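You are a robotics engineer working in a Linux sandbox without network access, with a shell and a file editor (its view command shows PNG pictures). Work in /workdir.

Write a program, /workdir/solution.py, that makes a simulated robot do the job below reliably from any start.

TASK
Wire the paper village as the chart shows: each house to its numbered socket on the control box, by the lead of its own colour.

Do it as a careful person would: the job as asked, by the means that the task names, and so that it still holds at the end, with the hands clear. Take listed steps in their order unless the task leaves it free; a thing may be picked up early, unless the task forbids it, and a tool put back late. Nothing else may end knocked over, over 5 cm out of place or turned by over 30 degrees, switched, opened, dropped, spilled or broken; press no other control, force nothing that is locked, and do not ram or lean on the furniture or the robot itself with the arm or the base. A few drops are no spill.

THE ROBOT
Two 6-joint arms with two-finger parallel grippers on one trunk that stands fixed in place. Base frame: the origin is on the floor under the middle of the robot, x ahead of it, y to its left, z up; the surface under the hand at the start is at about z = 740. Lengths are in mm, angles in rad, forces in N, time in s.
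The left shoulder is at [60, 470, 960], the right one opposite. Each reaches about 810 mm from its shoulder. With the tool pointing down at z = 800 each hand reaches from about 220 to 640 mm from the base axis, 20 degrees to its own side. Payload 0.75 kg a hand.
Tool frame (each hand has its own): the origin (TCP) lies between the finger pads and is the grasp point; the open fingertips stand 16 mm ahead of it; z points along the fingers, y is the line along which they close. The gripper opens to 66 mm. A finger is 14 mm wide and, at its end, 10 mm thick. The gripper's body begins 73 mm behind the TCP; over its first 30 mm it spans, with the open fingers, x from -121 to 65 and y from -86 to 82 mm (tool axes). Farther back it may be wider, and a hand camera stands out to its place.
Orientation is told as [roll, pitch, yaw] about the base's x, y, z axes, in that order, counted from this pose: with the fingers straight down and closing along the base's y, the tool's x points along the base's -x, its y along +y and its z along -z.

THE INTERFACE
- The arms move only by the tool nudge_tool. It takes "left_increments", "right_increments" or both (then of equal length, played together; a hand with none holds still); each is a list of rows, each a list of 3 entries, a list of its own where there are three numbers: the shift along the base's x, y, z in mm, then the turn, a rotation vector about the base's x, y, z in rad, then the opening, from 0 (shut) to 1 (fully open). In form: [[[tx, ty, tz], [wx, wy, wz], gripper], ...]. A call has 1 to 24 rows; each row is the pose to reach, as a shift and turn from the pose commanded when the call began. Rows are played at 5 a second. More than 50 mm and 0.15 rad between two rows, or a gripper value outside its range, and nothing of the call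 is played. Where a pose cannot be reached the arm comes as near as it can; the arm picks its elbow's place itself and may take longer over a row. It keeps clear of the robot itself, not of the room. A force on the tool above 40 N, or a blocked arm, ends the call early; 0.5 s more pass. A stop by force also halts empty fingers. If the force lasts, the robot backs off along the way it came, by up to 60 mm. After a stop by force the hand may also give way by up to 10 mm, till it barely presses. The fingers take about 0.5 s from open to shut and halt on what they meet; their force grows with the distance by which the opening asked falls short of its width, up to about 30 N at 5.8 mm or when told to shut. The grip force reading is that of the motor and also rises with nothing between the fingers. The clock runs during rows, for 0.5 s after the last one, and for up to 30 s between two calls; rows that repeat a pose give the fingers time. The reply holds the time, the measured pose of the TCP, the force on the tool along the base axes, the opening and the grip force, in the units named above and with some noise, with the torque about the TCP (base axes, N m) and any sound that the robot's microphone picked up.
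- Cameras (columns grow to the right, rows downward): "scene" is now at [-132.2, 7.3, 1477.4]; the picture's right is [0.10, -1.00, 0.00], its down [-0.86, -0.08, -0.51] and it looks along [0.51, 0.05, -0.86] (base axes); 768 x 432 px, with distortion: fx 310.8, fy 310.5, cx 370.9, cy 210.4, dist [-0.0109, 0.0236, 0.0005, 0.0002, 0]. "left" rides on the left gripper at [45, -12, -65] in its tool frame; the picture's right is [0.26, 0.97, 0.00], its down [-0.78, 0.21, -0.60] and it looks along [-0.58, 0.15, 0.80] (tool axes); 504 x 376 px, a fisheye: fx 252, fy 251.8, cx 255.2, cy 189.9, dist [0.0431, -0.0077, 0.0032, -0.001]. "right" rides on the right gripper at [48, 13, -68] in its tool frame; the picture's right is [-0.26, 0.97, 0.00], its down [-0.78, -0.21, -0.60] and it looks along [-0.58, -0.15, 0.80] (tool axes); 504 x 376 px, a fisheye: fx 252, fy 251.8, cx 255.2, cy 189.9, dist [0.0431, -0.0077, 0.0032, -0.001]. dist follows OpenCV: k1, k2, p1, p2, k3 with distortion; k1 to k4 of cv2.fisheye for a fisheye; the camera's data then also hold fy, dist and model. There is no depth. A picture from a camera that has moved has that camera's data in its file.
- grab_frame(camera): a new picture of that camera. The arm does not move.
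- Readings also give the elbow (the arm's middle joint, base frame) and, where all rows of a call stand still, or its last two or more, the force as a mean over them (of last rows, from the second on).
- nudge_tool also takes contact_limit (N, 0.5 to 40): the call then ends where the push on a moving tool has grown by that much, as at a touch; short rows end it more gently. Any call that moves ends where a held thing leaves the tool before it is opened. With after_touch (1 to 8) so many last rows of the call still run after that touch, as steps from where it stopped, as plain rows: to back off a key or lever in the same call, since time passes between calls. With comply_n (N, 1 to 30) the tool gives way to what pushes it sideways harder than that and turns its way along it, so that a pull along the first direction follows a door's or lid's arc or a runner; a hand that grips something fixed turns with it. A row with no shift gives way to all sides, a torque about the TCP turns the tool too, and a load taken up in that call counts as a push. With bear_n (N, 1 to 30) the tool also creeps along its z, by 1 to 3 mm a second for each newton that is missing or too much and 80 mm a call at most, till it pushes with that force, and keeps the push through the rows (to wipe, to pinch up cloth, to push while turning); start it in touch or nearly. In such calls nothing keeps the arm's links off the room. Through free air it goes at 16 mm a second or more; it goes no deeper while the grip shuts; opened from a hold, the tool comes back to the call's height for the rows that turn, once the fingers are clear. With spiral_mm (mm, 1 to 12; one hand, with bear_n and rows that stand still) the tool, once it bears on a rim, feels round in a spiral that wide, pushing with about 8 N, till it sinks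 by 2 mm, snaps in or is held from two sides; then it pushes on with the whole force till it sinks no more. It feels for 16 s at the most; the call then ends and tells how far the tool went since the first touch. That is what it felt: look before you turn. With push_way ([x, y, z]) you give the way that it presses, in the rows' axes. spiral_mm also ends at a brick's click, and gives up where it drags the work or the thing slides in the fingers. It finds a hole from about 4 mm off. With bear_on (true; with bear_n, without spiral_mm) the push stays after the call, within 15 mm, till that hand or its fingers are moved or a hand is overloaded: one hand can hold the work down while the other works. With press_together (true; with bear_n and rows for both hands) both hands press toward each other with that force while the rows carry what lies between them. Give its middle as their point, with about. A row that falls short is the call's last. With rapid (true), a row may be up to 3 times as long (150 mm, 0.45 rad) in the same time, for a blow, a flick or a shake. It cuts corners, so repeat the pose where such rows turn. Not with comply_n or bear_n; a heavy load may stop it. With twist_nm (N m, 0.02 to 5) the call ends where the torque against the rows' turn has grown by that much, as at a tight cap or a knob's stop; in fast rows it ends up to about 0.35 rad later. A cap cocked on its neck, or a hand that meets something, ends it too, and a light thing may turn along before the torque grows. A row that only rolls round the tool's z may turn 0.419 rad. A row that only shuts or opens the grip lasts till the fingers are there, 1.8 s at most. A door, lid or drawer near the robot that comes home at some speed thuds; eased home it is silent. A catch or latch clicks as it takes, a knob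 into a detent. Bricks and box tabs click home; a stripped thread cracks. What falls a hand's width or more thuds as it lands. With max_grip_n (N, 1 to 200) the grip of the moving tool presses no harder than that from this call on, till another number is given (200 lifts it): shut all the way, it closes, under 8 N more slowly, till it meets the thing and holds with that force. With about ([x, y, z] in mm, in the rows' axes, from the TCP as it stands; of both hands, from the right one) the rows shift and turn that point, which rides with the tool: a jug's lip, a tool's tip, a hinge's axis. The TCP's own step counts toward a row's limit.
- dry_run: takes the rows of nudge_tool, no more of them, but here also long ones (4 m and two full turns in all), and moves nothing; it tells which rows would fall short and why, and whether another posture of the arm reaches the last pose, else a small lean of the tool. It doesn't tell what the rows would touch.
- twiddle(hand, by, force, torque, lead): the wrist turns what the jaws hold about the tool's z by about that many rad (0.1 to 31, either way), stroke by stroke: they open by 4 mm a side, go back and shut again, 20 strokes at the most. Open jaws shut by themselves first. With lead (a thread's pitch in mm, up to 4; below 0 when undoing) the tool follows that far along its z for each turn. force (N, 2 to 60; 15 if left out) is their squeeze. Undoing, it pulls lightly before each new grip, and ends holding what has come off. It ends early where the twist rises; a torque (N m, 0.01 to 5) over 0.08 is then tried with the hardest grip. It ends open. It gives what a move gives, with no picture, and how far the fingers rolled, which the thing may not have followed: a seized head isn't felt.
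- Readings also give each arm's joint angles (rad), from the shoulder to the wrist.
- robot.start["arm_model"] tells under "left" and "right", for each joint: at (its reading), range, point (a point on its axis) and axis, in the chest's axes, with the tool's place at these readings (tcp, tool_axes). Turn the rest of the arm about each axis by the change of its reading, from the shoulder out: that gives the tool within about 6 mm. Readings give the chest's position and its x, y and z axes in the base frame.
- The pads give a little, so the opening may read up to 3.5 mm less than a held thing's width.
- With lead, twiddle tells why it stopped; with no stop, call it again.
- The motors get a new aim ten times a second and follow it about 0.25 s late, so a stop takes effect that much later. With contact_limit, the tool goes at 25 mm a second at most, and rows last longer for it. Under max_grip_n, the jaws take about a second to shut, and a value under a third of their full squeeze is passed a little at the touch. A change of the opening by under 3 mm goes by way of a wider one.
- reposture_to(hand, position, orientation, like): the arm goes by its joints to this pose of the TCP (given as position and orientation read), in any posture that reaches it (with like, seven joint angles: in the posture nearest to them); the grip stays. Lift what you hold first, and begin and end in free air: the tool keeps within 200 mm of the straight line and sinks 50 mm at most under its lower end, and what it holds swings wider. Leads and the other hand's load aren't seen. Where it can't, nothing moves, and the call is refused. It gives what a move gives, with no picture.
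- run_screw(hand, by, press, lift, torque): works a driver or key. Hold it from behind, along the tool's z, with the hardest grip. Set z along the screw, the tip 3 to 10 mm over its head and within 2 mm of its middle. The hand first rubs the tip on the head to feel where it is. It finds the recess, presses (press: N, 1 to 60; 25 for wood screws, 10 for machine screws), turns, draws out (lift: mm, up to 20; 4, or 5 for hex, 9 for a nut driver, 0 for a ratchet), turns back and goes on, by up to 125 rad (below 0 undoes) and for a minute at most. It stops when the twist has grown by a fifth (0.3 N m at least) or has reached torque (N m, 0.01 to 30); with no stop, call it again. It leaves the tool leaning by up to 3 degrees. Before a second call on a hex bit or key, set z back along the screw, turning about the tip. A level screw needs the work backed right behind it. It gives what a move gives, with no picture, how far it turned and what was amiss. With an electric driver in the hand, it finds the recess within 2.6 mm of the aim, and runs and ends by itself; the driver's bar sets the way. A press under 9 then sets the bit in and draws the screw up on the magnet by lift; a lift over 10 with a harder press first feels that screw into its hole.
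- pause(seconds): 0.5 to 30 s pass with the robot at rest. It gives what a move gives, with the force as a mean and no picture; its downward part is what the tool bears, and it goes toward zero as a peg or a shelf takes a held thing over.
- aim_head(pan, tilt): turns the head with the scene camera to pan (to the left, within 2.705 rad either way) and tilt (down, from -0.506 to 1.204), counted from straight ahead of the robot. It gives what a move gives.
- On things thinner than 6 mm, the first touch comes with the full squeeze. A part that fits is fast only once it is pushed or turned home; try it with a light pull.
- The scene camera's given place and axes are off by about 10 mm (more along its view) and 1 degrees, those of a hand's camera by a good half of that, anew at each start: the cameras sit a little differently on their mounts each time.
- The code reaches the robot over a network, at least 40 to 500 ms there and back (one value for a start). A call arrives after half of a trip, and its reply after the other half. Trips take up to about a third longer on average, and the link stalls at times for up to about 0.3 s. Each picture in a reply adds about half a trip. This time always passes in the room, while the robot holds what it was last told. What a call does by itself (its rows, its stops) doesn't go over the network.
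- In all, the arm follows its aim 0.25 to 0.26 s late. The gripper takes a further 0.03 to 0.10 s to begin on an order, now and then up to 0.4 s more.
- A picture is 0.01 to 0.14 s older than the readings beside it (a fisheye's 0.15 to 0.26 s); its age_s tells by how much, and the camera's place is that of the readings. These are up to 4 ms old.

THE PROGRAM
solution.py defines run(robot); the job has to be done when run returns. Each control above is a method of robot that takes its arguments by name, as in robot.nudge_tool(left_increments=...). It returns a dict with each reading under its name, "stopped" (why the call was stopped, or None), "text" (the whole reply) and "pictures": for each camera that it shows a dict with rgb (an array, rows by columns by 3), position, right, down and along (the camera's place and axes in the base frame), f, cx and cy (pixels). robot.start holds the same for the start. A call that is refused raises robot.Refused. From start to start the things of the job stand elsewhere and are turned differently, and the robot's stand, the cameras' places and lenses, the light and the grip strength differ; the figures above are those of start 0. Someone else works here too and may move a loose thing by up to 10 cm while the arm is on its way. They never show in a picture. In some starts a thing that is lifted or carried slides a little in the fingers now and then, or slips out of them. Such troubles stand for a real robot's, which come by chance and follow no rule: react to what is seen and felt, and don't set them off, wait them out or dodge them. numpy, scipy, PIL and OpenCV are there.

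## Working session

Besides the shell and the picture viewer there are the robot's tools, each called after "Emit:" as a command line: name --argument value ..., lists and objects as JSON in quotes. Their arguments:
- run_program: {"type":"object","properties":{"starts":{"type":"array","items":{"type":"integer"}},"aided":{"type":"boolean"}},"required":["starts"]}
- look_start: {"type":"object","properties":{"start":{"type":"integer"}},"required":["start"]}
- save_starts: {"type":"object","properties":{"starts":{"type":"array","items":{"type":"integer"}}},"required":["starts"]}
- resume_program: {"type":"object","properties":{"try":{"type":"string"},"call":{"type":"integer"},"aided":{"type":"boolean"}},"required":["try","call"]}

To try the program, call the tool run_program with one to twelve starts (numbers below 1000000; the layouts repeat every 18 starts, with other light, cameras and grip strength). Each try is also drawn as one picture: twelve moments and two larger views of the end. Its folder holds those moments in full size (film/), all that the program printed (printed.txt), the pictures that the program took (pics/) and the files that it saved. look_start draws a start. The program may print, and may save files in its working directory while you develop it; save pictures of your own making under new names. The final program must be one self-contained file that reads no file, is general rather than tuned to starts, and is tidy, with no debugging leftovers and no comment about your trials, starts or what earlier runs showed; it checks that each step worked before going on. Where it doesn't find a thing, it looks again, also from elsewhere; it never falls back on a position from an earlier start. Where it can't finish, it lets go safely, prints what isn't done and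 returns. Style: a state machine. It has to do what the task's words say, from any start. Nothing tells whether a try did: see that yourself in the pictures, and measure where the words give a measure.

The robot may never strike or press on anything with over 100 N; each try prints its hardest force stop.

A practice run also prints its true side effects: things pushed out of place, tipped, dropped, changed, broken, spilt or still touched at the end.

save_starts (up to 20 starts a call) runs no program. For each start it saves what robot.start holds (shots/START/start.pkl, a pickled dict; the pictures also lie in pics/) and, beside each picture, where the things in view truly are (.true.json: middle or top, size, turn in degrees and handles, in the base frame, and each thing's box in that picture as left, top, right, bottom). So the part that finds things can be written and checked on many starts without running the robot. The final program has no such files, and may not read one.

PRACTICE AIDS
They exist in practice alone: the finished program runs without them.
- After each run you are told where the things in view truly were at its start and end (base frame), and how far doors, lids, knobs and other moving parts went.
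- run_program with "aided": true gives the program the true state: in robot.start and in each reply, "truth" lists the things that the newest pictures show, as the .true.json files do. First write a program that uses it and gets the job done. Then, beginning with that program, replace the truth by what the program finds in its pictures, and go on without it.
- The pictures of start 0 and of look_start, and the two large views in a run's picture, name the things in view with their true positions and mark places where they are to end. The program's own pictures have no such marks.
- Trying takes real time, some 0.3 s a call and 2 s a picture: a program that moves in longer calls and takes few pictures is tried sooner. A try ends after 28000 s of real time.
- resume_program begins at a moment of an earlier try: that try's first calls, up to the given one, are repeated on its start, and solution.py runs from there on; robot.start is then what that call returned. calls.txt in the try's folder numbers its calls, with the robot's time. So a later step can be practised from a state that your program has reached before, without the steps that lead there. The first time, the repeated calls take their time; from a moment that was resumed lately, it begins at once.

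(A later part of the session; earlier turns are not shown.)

Emit:
run_program --starts '[102,112,109,106,120,138,116,123,125,128,122,156]'

```text
start 102: the program ran to its end; ended at 922 s after 419 calls; force stops 0; side effects: none; picture: runs/040_start102/film.png
truly, at the start (base frame, mm): green lead middle [228.0, -221.0, 743.0]; green plug middle [224.0, 42.0, 746.0], turned 1.0 degrees; green plug middle [232.0, -484.0, 746.0], turned 1.0 degrees; red lead middle [405.0, -272.0, 743.0]; red plug middle [440.0, -11.0, 747.0], turned -8.0 degrees; red plug middle [366.0, -533.0, 747.0], turned -8.0 degrees; pink lead middle [312.0, -182.0, 743.0]; pink plug middle [330.0, 80.0, 746.0], turned -4.0 degrees; pink plug middle [293.0, -444.0, 746.0], turned -4.0 degrees; yellow lead middle [403.0, -238.0, 743.0]; yellow plug middle [382.0, 11.0, 746.0], turned 2.0 degrees; yellow plug middle [419.0, -484.0, 747.0], turned -20.0 degrees; blue lead middle [391.0, -150.0, 744.0]; blue plug middle [394.0, 111.0, 746.0], turned -5.0 degrees; blue plug middle [381.0, -410.0, 750.0], turned 4.0 degrees
truly, at the end (base frame, mm): green lead middle [342.0, -204.0, 754.0]; green plug middle [458.0, -54.0, 774.0], turned -90.0 degrees; green plug middle [458.0, -360.0, 773.0], turned -101.0 degrees; red lead middle [399.0, -7.0, 757.0]; red plug middle [458.0, 180.0, 774.0], turned 92.0 degrees; red plug middle [458.0, -126.0, 775.0], turned -103.0 degrees; pink lead middle [371.0, -261.0, 756.0]; pink plug middle [458.0, -90.0, 774.0], turned -89.0 degrees; pink plug middle [458.0, -470.0, 774.0], turned 90.0 degrees; yellow lead middle [340.0, 8.0, 755.0]; yellow plug middle [458.0, 70.0, 774.0], turned -91.0 degrees; yellow plug middle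 [458.0, -18.0, 774.0], turned 90.0 degrees; blue lead middle [353.0, -187.0, 757.0]; blue plug middle [457.0, -161.0, 774.0], turned -79.0 degrees; blue plug middle [458.0, -250.0, 774.0], turned 90.0 degrees
199 red lead: plug didn't go in
237 yellow lead: another lead came up with the plug
343 yellow lead: no plug where it can be picked up
419 done: every house is wired to its socket
419 rounds 18 t 921.8 cpu 230

start 112: the program ran to its end; ended at 963 s after 450 calls; force stops 0; side effects: none; picture: runs/040_start112/film.png
truly, at the start (base frame, mm): green lead middle [237.0, 3.0, 743.0]; green plug middle [236.0, 266.0, 746.0], turned 1.0 degrees; green plug middle [239.0, -260.0, 746.0], turned 1.0 degrees; red lead middle [280.0, -10.0, 743.0]; red plug middle [280.0, 253.0, 746.0], turned 0.0 degrees; red plug middle [281.0, -273.0, 746.0], turned 0.0 degrees; pink lead middle [318.0, -95.0, 743.0]; pink plug middle [320.0, 168.0, 746.0], turned 0.0 degrees; pink plug middle [315.0, -358.0, 746.0], turned 0.0 degrees; yellow lead middle [360.0, -55.0, 743.0]; yellow plug middle [354.0, 208.0, 746.0], turned 2.0 degrees; yellow plug middle [367.0, -317.0, 746.0], turned 2.0 degrees; blue lead middle [433.0, -66.0, 743.0]; blue plug middle [429.0, 196.0, 746.0], turned 1.0 degrees; blue plug middle [437.0, -329.0, 746.0], turned 1.0 degrees; wiring chart middle [697.0, -18.0, 903.0], turned -88.0 degrees
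truly, at the end (base frame, mm): green lead middle [342.0, -102.0, 756.0]; green plug middle [457.0, 47.0, 774.0], turned -94.0 degrees; green plug middle [457.0, -260.0, 775.0], turned -77.0 degrees; red lead middle [344.0, 114.0, 753.0]; red plug middle [458.0, 280.0, 774.0], turned -94.0 degrees; red plug middle [458.0, -26.0, 774.0], turned 93.0 degrees; pink lead middle [373.0, -169.0, 754.0]; pink plug middle [458.0, 10.0, 774.0], turned -94.0 degrees; pink plug middle [458.0, -370.0, 774.0], turned 1.0 degrees; yellow lead middle [346.0, 78.0, 761.0]; yellow plug middle [457.0, 170.0, 774.0], turned -90.0 degrees; yellow plug middle [457.0, 82.0, 774.0], turned 91.0 degrees; blue lead middle [333.0, -68.0, 752.0]; blue plug middle [458.0, -62.0, 774.0], turned -91.0 degrees; blue plug middle [458.0, -150.0, 774.0], turned 90.0 degrees; wiring chart middle [697.0, -18.0, 903.0], turned -88.0 degrees
124 yellow lead: plug not gripped
137 yellow lead: plug not gripped
171 yellow lead: plug lies badly in the fingers
207 yellow lead: plug lies badly in the fingers
224 yellow lead: plug didn't go in
238 yellow lead: plug lies badly in the fingers
252 yellow lead: plug lies badly in the fingers
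392 green lead: plug didn't go in
450 done: every house is wired to its socket
450 rounds 22 t 963.4 cpu 214

start 109: the program ran to its end; ended at 646 s after 336 calls; force stops 0; side effects: none; picture: runs/040_start109/film.png
truly, at the start (base frame, mm): green lead middle [250.0, 18.0, 743.0]; green plug middle [257.0, 280.0, 746.0], turned -1.0 degrees; green plug middle [244.0, -245.0, 746.0], turned -1.0 degrees; red lead middle [310.0, -199.0, 743.0]; red plug middle [262.0, 57.0, 746.0], turned 23.0 degrees; red plug middle [327.0, -460.0, 747.0], turned 3.0 degrees; pink lead middle [308.0, 7.0, 743.0]; pink plug middle [305.0, 269.0, 747.0], turned 2.0 degrees; pink plug middle [280.0, -252.0, 747.0], turned -21.0 degrees; yellow lead middle [380.0, -169.0, 743.0]; yellow plug middle [352.0, 93.0, 746.0], turned 6.0 degrees; yellow plug middle [409.0, -430.0, 746.0], turned 6.0 degrees; blue lead middle [432.0, -75.0, 743.0]; blue plug middle [433.0, 188.0, 746.0], turned 0.0 degrees; blue plug middle [430.0, -337.0, 746.0], turned 0.0 degrees
truly, at the end (base frame, mm): green lead middle [343.0, -104.0, 754.0]; green plug middle [458.0, 46.0, 774.0], turned -89.0 degrees; green plug middle [458.0, -260.0, 774.0], turned 74.0 degrees; red lead middle [346.0, 114.0, 755.0]; red plug middle [458.0, 280.0, 774.0], turned 90.0 degrees; red plug middle [458.0, -26.0, 774.0], turned 88.0 degrees; pink lead middle [366.0, -177.0, 754.0]; pink plug middle [458.0, 10.0, 774.0], turned -91.0 degrees; pink plug middle [458.0, -370.0, 774.0], turned 88.0 degrees; yellow lead middle [390.0, 47.0, 755.0]; yellow plug middle [458.0, 170.0, 774.0], turned -91.0 degrees; yellow plug middle [458.0, 82.0, 774.0], turned -79.0 degrees; blue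 lead middle [367.0, -27.0, 755.0]; blue plug middle [457.0, -62.0, 774.0], turned -93.0 degrees; blue plug middle [457.0, -150.0, 774.0], turned -89.0 degrees; wiring chart middle [705.0, -58.0, 903.0], turned -90.0 degrees
103 yellow lead: plug lies badly in the fingers
284 green lead: plug didn't go in
317 push_home right green hole 8 gap 1.8
336 done: every house is wired to its socket
336 rounds 15 t 646.4 cpu 181

start 106: the program ran to its end; ended at 709 s after 353 calls; force stops 0; side effects: none; picture: runs/040_start106/film.png
truly, at the start (base frame, mm): green lead middle [236.0, -100.0, 743.0]; green plug middle [224.0, 162.0, 746.0], turned 3.0 degrees; green plug middle [248.0, -363.0, 746.0], turned 3.0 degrees; red lead middle [398.0, 65.0, 744.0]; red plug middle [344.0, 320.0, 746.0], turned 10.0 degrees; red plug middle [460.0, -188.0, 747.0], turned 5.0 degrees; pink lead middle [392.0, -134.0, 743.0]; pink plug middle [442.0, 114.0, 746.0], turned 2.0 degrees; pink plug middle [362.0, -390.0, 746.0], turned -9.0 degrees; yellow lead middle [354.0, -55.0, 743.0]; yellow plug middle [350.0, 208.0, 747.0], turned 1.0 degrees; yellow plug middle [355.0, -318.0, 746.0], turned -2.0 degrees; blue lead middle [428.0, -74.0, 743.0]; blue plug middle [406.0, 188.0, 746.0], turned 3.0 degrees; blue plug middle [435.0, -335.0, 746.0], turned 4.0 degrees
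truly, at the end (base frame, mm): green lead middle [342.0, -108.0, 754.0]; green plug middle [458.0, 46.0, 774.0], turned -93.0 degrees; green plug middle [457.0, -260.0, 773.0], turned 109.0 degrees; red lead middle [340.0, 124.0, 756.0]; red plug middle [458.0, 280.0, 774.0], turned -90.0 degrees; red plug middle [457.0, -26.0, 774.0], turned -90.0 degrees; pink lead middle [412.0, -171.0, 763.0]; pink plug middle [457.0, 10.0, 773.0], turned -85.0 degrees; pink plug middle [458.0, -370.0, 774.0], turned 89.0 degrees; yellow lead middle [358.0, 65.0, 758.0]; yellow plug middle [458.0, 170.0, 774.0], turned 89.0 degrees; yellow plug middle [458.0, 81.0, 774.0], turned 90.0 degrees; blue lead middle [386.0, -30.0, 759.0]; blue plug middle [457.0, -62.0, 773.0], turned -88.0 degrees; blue plug middle [458.0, -150.0, 774.0], turned 88.0 degrees
313 push_home right blue hole 7 gap 1.8
332 push_home left pink hole 4 gap 1.8
340 push ended early: stopped in row 7 (left hand): the arm was blocked; the commanded pose 
353 done: every house is wired to its socket
353 rounds 14 t 708.9 cpu 190

start 120: the program ran to its end; ended at 773 s after 407 calls; force stops 0; side effects: none; picture: runs/040_start120/film.png
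truly, at the start (base frame, mm): green lead middle [228.0, -221.0, 743.0]; green plug middle [224.0, 42.0, 746.0], turned 1.0 degrees; green plug middle [232.0, -484.0, 746.0], turned 1.0 degrees; red lead middle [405.0, -272.0, 743.0]; red plug middle [440.0, -11.0, 747.0], turned -8.0 degrees; red plug middle [366.0, -533.0, 747.0], turned -8.0 degrees; pink lead middle [312.0, -182.0, 743.0]; pink plug middle [330.0, 80.0, 746.0], turned -4.0 degrees; pink plug middle [293.0, -444.0, 746.0], turned -4.0 degrees; yellow lead middle [403.0, -238.0, 743.0]; yellow plug middle [382.0, 11.0, 746.0], turned 2.0 degrees; yellow plug middle [419.0, -484.0, 747.0], turned -20.0 degrees; blue lead middle [391.0, -150.0, 744.0]; blue plug middle [394.0, 111.0, 746.0], turned -5.0 degrees; blue plug middle [381.0, -410.0, 750.0], turned 4.0 degrees
truly, at the end (base frame, mm): green lead middle [342.0, -208.0, 756.0]; green plug middle [458.0, -54.0, 774.0], turned -90.0 degrees; green plug middle [458.0, -360.0, 774.0], turned 89.0 degrees; red lead middle [383.0, -14.0, 761.0]; red plug middle [457.0, 179.0, 774.0], turned 94.0 degrees; red plug middle [458.0, -126.0, 774.0], turned 89.0 degrees; pink lead middle [392.0, -246.0, 757.0]; pink plug middle [458.0, -90.0, 774.0], turned -93.0 degrees; yellow lead middle [379.0, -35.0, 764.0]; yellow plug middle [458.0, 70.0, 774.0], turned -90.0 degrees; yellow plug middle [458.0, -18.0, 774.0], turned 91.0 degrees; blue lead middle [346.0, -176.0, 754.0]; blue plug middle [458.0, -162.0, 774.0], turned -90.0 degrees; blue plug middle [458.0, -250.0, 774.0], turned -91.0 degrees; wiring chart middle [730.0, -85.0, 903.0], turned -82.0 degrees
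179 blue lead: another lead came up with the plug
250 blue lead: another lead came up with the plug
372 green lead: plug lies badly in the fingers
407 done: every house is wired to its socket
407 rounds 20 t 772.8 cpu 175

start 138: the program ran to its end; ended at 684 s after 335 calls; force stops 0; side effects: none; picture: runs/040_start138/film.png
truly, at the start (base frame, mm): green lead middle [228.0, -221.0, 743.0]; green plug middle [224.0, 42.0, 746.0], turned 1.0 degrees; green plug middle [232.0, -484.0, 746.0], turned 1.0 degrees; red lead middle [405.0, -272.0, 743.0]; red plug middle [440.0, -11.0, 747.0], turned -8.0 degrees; red plug middle [366.0, -533.0, 747.0], turned -8.0 degrees; pink lead middle [312.0, -182.0, 743.0]; pink plug middle [330.0, 80.0, 746.0], turned -4.0 degrees; pink plug middle [293.0, -444.0, 746.0], turned -4.0 degrees; yellow lead middle [403.0, -238.0, 743.0]; yellow plug middle [382.0, 11.0, 746.0], turned 2.0 degrees; yellow plug middle [419.0, -484.0, 747.0], turned -20.0 degrees; blue lead middle [391.0, -150.0, 744.0]; blue plug middle [394.0, 111.0, 746.0], turned -5.0 degrees; blue plug middle [381.0, -410.0, 750.0], turned 4.0 degrees; wiring chart middle [730.0, -85.0, 903.0], turned -82.0 degrees
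truly, at the end (base frame, mm): green lead middle [341.0, -208.0, 754.0]; green plug middle [458.0, -54.0, 774.0], turned -89.0 degrees; green plug middle [458.0, -360.0, 774.0], turned 89.0 degrees; red lead middle [341.0, 28.0, 755.0]; red plug middle [457.0, 181.0, 774.0], turned -100.0 degrees; red plug middle [458.0, -126.0, 774.0], turned -90.0 degrees; pink lead middle [373.0, -265.0, 755.0]; pink plug middle [458.0, -90.0, 774.0], turned -92.0 degrees; pink plug middle [458.0, -470.0, 774.0], turned -90.0 degrees; yellow lead middle [367.0, -56.0, 756.0]; yellow plug middle [458.0, 69.0, 774.0], turned -87.0 degrees; yellow plug middle [458.0, -18.0, 774.0], turned 91.0 degrees; blue lead middle [353.0, -141.0, 755.0]; blue plug middle [458.0, -162.0, 774.0], turned 91.0 degrees; blue plug middle [458.0, -250.0, 774.0], turned 91.0 degrees; wiring chart middle [730.0, -85.0, 903.0], turned -82.0 degrees
277 green lead: plug lies badly in the fingers
335 done: every house is wired to its socket
335 rounds 15 t 684.1 cpu 195

start 116: the program ran to its end; ended at 1027 s after 410 calls; force stops 0; side effects: none; picture: runs/040_start116/film.png
truly, at the start (base frame, mm): green lead middle [243.0, -87.0, 743.0]; green plug middle [243.0, 176.0, 746.0], turned 0.0 degrees; green plug middle [244.0, -350.0, 746.0], turned 0.0 degrees; red lead middle [288.0, -84.0, 743.0]; red plug middle [298.0, 178.0, 746.0], turned -2.0 degrees; red plug middle [278.0, -347.0, 746.0], turned -2.0 degrees; pink lead middle [424.0, 31.0, 743.0]; pink plug middle [412.0, 293.0, 746.0], turned 3.0 degrees; pink plug middle [436.0, -232.0, 746.0], turned 3.0 degrees; yellow lead middle [340.0, -56.0, 743.0]; yellow plug middle [334.0, 206.0, 746.0],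 turned 2.0 degrees; yellow plug middle [346.0, -319.0, 746.0], turned 2.0 degrees; blue lead middle [404.0, -120.0, 743.0]; blue plug middle [385.0, 142.0, 746.0], turned 4.0 degrees; blue plug middle [423.0, -383.0, 746.0], turned 4.0 degrees; wiring chart middle [708.0, -94.0, 903.0], turned -93.0 degrees
truly, at the end (base frame, mm): green lead middle [341.0, -154.0, 757.0]; green plug middle [458.0, -4.0, 774.0], turned -90.0 degrees; green plug middle [458.0, -310.0, 774.0], turned -90.0 degrees; red lead middle [346.0, 62.0, 755.0]; red plug middle [458.0, 230.0, 774.0], turned -86.0 degrees; red plug middle [458.0, -76.0, 774.0], turned 90.0 degrees; pink lead middle [364.0, -225.0, 753.0]; pink plug middle [457.0, -40.0, 773.0], turned -130.0 degrees; pink plug middle [458.0, -420.0, 774.0], turned -90.0 degrees; yellow lead middle [354.0, 19.0, 752.0]; yellow plug middle [458.0, 120.0, 774.0], turned -88.0 degrees; yellow plug middle [458.0, 31.0, 774.0], turned 91.0 degrees; blue lead middle [331.0, -125.0, 754.0]; blue plug middle [457.0, -200.0, 774.0], turned 86.0 degrees; blue plug middle [458.0, -112.0, 774.0], turned -90.0 degrees
54 blue lead: plug not gripped
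88 pink lead: plug not gripped
225 blue lead: another lead came up with the plug
410 done: every house is wired to its socket
410 rounds 19 t 1026.8 cpu 287

start 123: the program ran to its end; ended at 670 s after 304 calls; force stops 0; side effects: none; picture: runs/040_start123/film.png
truly, at the start (base frame, mm): green lead middle [326.0, 12.0, 743.0]; green plug middle [377.0, 266.0, 746.0], turned -8.0 degrees; green plug middle [277.0, -244.0, 746.0], turned -11.0 degrees; red lead middle [311.0, -84.0, 743.0]; red plug middle [327.0, 176.0, 746.0], turned -13.0 degrees; red plug middle [299.0, -344.0, 746.0], turned -7.0 degrees; pink lead middle [377.0, -110.0, 743.0]; pink plug middle [384.0, 152.0, 746.0], turned -1.0 degrees; pink plug middle [369.0, -373.0, 746.0], turned -1.0 degrees; yellow lead middle [414.0, -173.0, 743.0]; yellow plug middle [436.0, 89.0, 746.0], turned -5.0 degrees; yellow plug middle [392.0, -435.0, 746.0], turned -5.0 degrees; blue lead middle [481.0, -26.0, 743.0]; blue plug middle [482.0, 236.0, 746.0], turned 0.0 degrees; blue plug middle [480.0, -289.0, 746.0], turned 0.0 degrees
truly, at the end (base frame, mm): green lead middle [395.0, -147.0, 753.0]; green plug middle [508.0, -4.0, 774.0], turned -91.0 degrees; green plug middle [508.0, -310.0, 773.0], turned 101.0 degrees; red lead middle [395.0, 65.0, 755.0]; red plug middle [508.0, 230.0, 774.0], turned -97.0 degrees; red plug middle [508.0, -76.0, 774.0], turned 90.0 degrees; pink lead middle [424.0, -214.0, 754.0]; pink plug middle [507.0, -39.0, 774.0], turned -93.0 degrees; pink plug middle [508.0, -420.0, 774.0], turned 90.0 degrees; yellow lead middle [426.0, -10.0, 757.0]; yellow plug middle [508.0, 120.0, 774.0], turned 91.0 degrees; yellow plug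 middle [507.0, 31.0, 774.0], turned 92.0 degrees; blue lead middle [392.0, -100.0, 755.0]; blue plug middle [508.0, -112.0, 774.0], turned -90.0 degrees; blue plug middle [508.0, -200.0, 774.0], turned 91.0 degrees
304 done: every house is wired to its socket
304 rounds 13 t 670.2 cpu 148

start 125: the program ran to its end; ended at 838 s after 473 calls; force stops 0; side effects: none; picture: runs/040_start125/film.png
truly, at the start (base frame, mm): green lead middle [360.0, -141.0, 743.0]; green plug middle [405.0, 117.0, 746.0], turned -20.0 degrees; green plug middle [345.0, -403.0, 746.0], turned -1.0 degrees; red lead middle [248.0, -27.0, 743.0]; red plug middle [271.0, 235.0, 746.0], turned -5.0 degrees; red plug middle [225.0, -288.0, 746.0], turned -5.0 degrees; pink lead middle [323.0, 63.0, 743.0]; pink plug middle [311.0, 323.0, 747.0], turned 2.0 degrees; pink plug middle [322.0, -196.0, 747.0], turned -12.0 degrees; yellow lead middle [329.0, -13.0, 743.0]; yellow plug middle [357.0, 247.0, 747.0], turned -4.0 degrees; yellow plug middle [311.0, -276.0, 747.0], turned -4.0 degrees; blue lead middle [422.0, 60.0, 743.0]; blue plug middle [415.0, 322.0, 746.0], turned 2.0 degrees; blue plug middle [428.0, -203.0, 746.0], turned 2.0 degrees; wiring chart middle [697.0, -121.0, 903.0], turned -91.0 degrees
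truly, at the end (base frame, mm): green lead middle [357.0, -137.0, 753.0]; green plug middle [458.0, 46.0, 774.0], turned -90.0 degrees; green plug middle [458.0, -260.0, 774.0], turned 91.0 degrees; red lead middle [344.0, 117.0, 753.0]; red plug middle [458.0, 280.0, 774.0], turned -89.0 degrees; red plug middle [458.0, -26.0, 774.0], turned 80.0 degrees; pink lead middle [367.0, -167.0, 756.0]; pink plug middle [458.0, 10.0, 774.0], turned -89.0 degrees; pink plug middle [458.0, -370.0, 774.0], turned -91.0 degrees; yellow lead middle [356.0, 62.0, 753.0]; yellow plug middle [458.0, 170.0, 774.0], turned -90.0 degrees; yellow plug middle [457.0, 81.0, 774.0], turned -67.0 degrees; blue lead middle [327.0, -84.0, 758.0]; blue plug middle [457.0, -61.0, 774.0], turned -93.0 degrees; blue plug middle [457.0, -150.0, 775.0], turned -92.0 degrees; wiring chart middle [697.0, -121.0, 903.0], turned -91.0 degrees
96 blue lead: plug not gripped
190 blue lead: plug not seen in its seat
199 push_home right blue hole 7 gap 3.8
208 blue lead: plug not seen in its seat
217 push_home right blue hole 7 gap 4.0
227 blue lead: plug not seen in its seat
236 push_home right blue hole 7 gap 4.0
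247 blue lead: plug not seen in its seat
256 push_home right blue hole 7 gap 4.0
265 blue lead: plug not seen in its seat
274 push_home right blue hole 7 gap 4.5
285 blue lead: plug not seen in its seat
473 done: every house is wired to its socket
473 rounds 17 t 837.5 cpu 207

start 128: the program ran to its end; ended at 638 s after 273 calls; force stops 0; side effects: none; picture: runs/040_start128/film.png
truly, at the start (base frame, mm): green lead middle [242.0, -161.0, 743.0]; green plug middle [247.0, 102.0, 746.0], turned -1.0 degrees; green plug middle [238.0, -424.0, 746.0], turned -1.0 degrees; red lead middle [322.0, -11.0, 743.0]; red plug middle [313.0, 249.0, 746.0], turned 4.0 degrees; red plug middle [348.0, -271.0, 746.0], turned 9.0 degrees; pink lead middle [285.0, -83.0, 743.0]; pink plug middle [307.0, 178.0, 746.0], turned -5.0 degrees; pink plug middle [262.0, -345.0, 746.0], turned -5.0 degrees; yellow lead middle [347.0, -149.0, 743.0]; yellow plug middle [354.0, 112.0, 746.0], turned 5.0 degrees; yellow plug middle [332.0, -411.0, 746.0], turned -2.0 degrees; blue lead middle [408.0, 10.0, 743.0]; blue plug middle [386.0, 272.0, 746.0], turned 5.0 degrees; blue plug middle [430.0, -252.0, 746.0], turned 5.0 degrees
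truly, at the end (base frame, mm): green lead middle [342.0, -162.0, 754.0]; green plug middle [458.0, -4.0, 774.0], turned -91.0 degrees; green plug middle [458.0, -310.0, 774.0], turned -99.0 degrees; red lead middle [354.0, 49.0, 754.0]; red plug middle [458.0, 230.0, 774.0], turned -90.0 degrees; red plug middle [458.0, -76.0, 774.0], turned 91.0 degrees; pink lead middle [364.0, -229.0, 755.0]; pink plug middle [458.0, -39.0, 774.0], turned -93.0 degrees; yellow lead middle [356.0, 10.0, 764.0]; yellow plug middle [458.0, 120.0, 774.0], turned -90.0 degrees; yellow plug middle [458.0, 32.0, 774.0], turned 91.0 degrees; blue lead middle [357.0, -86.0, 755.0]; blue plug middle [457.0, -111.0, 774.0], turned -93.0 degrees; blue plug middle [458.0, -200.0, 774.0], turned -91.0 degrees
273 done: every house is wired to its socket
273 rounds 12 t 638.2 cpu 126

start 122: the program ran to its end; ended at 853 s after 413 calls; force stops 0; side effects: none; picture: runs/040_start122/film.png
truly, at the start (base frame, mm): green lead middle [245.0, 5.0, 743.0]; green plug middle [262.0, 267.0, 746.0], turned -4.0 degrees; green plug middle [227.0, -257.0, 746.0], turned -4.0 degrees; red lead middle [301.0, -127.0, 743.0]; red plug middle [277.0, 135.0, 746.0], turned 5.0 degrees; red plug middle [324.0, -389.0, 746.0], turned 5.0 degrees; pink lead middle [376.0, -153.0, 743.0]; pink plug middle [327.0, 103.0, 746.0], turned 22.0 degrees; pink plug middle [382.0, -414.0, 746.0], turned -3.0 degrees; yellow lead middle [428.0, 61.0, 743.0]; yellow plug middle [378.0, 314.0, 746.0], turned 4.0 degrees; yellow plug middle [453.0, -193.0, 746.0], turned -11.0 degrees; blue lead middle [408.0, -59.0, 743.0]; blue plug middle [411.0, 200.0, 746.0], turned 8.0 degrees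; blue plug middle [414.0, -319.0, 746.0], turned 3.0 degrees; wiring chart middle [704.0, -179.0, 903.0], turned -84.0 degrees
truly, at the end (base frame, mm): green lead middle [347.0, -88.0, 755.0]; green plug middle [458.0, 46.0, 774.0], turned -90.0 degrees; green plug middle [458.0, -260.0, 774.0], turned -99.0 degrees; red lead middle [343.0, 113.0, 755.0]; red plug middle [457.0, 280.0, 774.0], turned -91.0 degrees; red plug middle [458.0, -26.0, 774.0], turned 90.0 degrees; pink lead middle [363.0, -181.0, 753.0]; pink plug middle [458.0, 9.0, 774.0], turned -93.0 degrees; pink plug middle [458.0, -370.0, 774.0], turned 89.0 degrees; yellow lead middle [332.0, 115.0, 755.0]; yellow plug middle [458.0, 170.0, 774.0], turned -90.0 degrees; yellow plug middle [458.0, 82.0, 774.0], turned 88.0 degrees; blue lead middle [340.0, -60.0, 753.0]; blue plug middle [458.0, -62.0, 775.0], turned -92.0 degrees; blue plug middle [458.0, -150.0, 774.0], turned 85.0 degrees; wiring chart middle [704.0, -179.0, 903.0], turned -84.0 degrees
100 blue lead: plug lies badly in the fingers
166 pink lead: another lead came up with the plug
245 blue lead: another lead came up with the plug
392 push_home left yellow hole 2 gap 1.5
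413 done: every house is wired to its socket
413 rounds 19 t 852.5 cpu 221

start 156: the program ran to its end; ended at 1212 s after 605 calls; force stops 0; side effects: none; picture: runs/040_start156/film.png
truly, at the start (base frame, mm): green lead middle [228.0, -221.0, 743.0]; green plug middle [224.0, 42.0, 746.0], turned 1.0 degrees; green plug middle [232.0, -484.0, 746.0], turned 1.0 degrees; red lead middle [405.0, -272.0, 743.0]; red plug middle [440.0, -11.0, 747.0], turned -8.0 degrees; red plug middle [366.0, -533.0, 747.0], turned -8.0 degrees; pink lead middle [312.0, -182.0, 743.0]; pink plug middle [330.0, 80.0, 746.0], turned -4.0 degrees; pink plug middle [293.0, -444.0, 746.0], turned -4.0 degrees; yellow lead middle [403.0, -238.0, 743.0]; yellow plug middle [382.0, 11.0, 746.0], turned 2.0 degrees; yellow plug middle [419.0, -484.0, 747.0], turned -20.0 degrees; blue lead middle [391.0, -150.0, 744.0]; blue plug middle [394.0, 111.0, 746.0], turned -5.0 degrees; blue plug middle [381.0, -410.0, 750.0], turned 4.0 degrees
truly, at the end (base frame, mm): green lead middle [342.0, -206.0, 753.0]; green plug middle [458.0, -54.0, 774.0], turned -92.0 degrees; green plug middle [458.0, -360.0, 773.0], turned -108.0 degrees; red lead middle [396.0, -3.0, 762.0]; red plug middle [458.0, 180.0, 774.0], turned 90.0 degrees; red plug middle [458.0, -126.0, 774.0], turned -92.0 degrees; pink lead middle [369.0, -268.0, 758.0]; pink plug middle [458.0, -90.0, 774.0], turned -89.0 degrees; yellow lead middle [394.0, -60.0, 762.0]; yellow plug middle [458.0, 70.0, 774.0], turned -88.0 degrees; yellow plug middle [457.0, -18.0, 774.0], turned 90.0 degrees; blue lead middle [397.0, -146.0, 761.0]; blue plug middle [458.0, -162.0, 774.0], turned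 150.0 degrees; blue plug middle [458.0, -250.0, 774.0], turned 90.0 degrees
304 red lead: plug not seen in its seat
313 push_home left yellow hole 2 gap 1.2
320 push ended early: stopped in row 7 (left hand): the arm was blocked; the commanded pose 
335 red lead: no plug where it can be picked up
546 push_home right red hole 5 gap 3.2
566 push_home right blue hole 7 gap 1.8
585 push_home right blue hole 6 gap 1.2
605 done: every house is wired to its socket
605 rounds 27 t 1212.1 cpu 228
```

```bash
cd /workdir/dev; ls; wc -l parts/*; cat build.sh; ls ../runs | tail -20
```

```text
__pycache__
arms.pkl
ba0.py
ba1.pkl
ba1.py
brief.sh
build.sh
calv1.py
calv2.py
calv3.py
cams.pkl
cm.pkl
col.pkl
ctl.py
exp.py
ff.pkl
fing0.py
fr.py
fr2.py
fr3.py
fr4.py
fr5.py
fr6.py
hand0.py
hold_cmp.pkl
holds.pkl
holes0.py
hook_close.py
hook_fault.py
hook_flip.py
id0.pkl
id0.py
id1.py
id2.py
id3.py
ins.pkl
kin0.py
kin1.py
lay.py
ld.py
lib.py
lint.py
mk_tab.py
mkcal.py
mounts.pkl
opts.py
parts
parts_016
parts_018
parts_019
parts_021
parts_025
parts_026
parts_033
parts_040
plug0.py
rec.py
rect0.py
sh1.py
sh2.py
show11.py
show9.py
solution_021.py
solution_026.py
solution_034.py
sub.py
t1.py
t10.py
t11.py
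t12.py
t13.py
t14.py
t15.py
t16.py
t17.py
t18.py
t19.py
t2.py
t20.py
t21.py
t22.py
t23.py
t24.py
t25.py
t26.py
t27.py
t28.py
t29.py
t3.py
t30.py
t31.py
t32.py
t33.py
t34.py
t35.py
t36.py
t37.py
t38.py
t39.py
t4.py
t40.py
t41.py
t42.py
t43.py
t44.py
t45.py
t46.py
t47.py
t48.py
t49.py
t5.py
t50.py
t51.py
t52.py
t53.py
t54.py
t55.py
t56.py
t57.py
t58.py
t59.py
t6.py
t60.py
t61.py
t62.py
t63.py
t64.py
t65.py
t66.py
t67.py
t68.py
t69.py
t7.py
t70.py
t71.py
t72.py
t8.py
t9.py
tab.py
trace.py
tri0.py
un.py
v
  142 parts/p1_base.py
  137 parts/p2_arm.py
  126 parts/p3_see.py
  130 parts/p4_cal.py
  309 parts/p5_plug.py
   46 parts/p6_chart.py
  213 parts/p7_room.py
  541 parts/p8_job.py
 1644 total
#!/bin/sh
cd /workdir/dev; cat parts/p*.py > /workdir/solution.py
[ "$1" = final ] || cat trace.py >> /workdir/solution.py
python -m py_compile /workdir/solution.py
035_start108
035_start109
035_start110
035_start111
035_start112
035_start113
039_start102
039_start112
040_start102
040_start106
040_start109
040_start112
040_start116
040_start120
040_start122
040_start123
040_start125
040_start128
040_start138
040_start156
```

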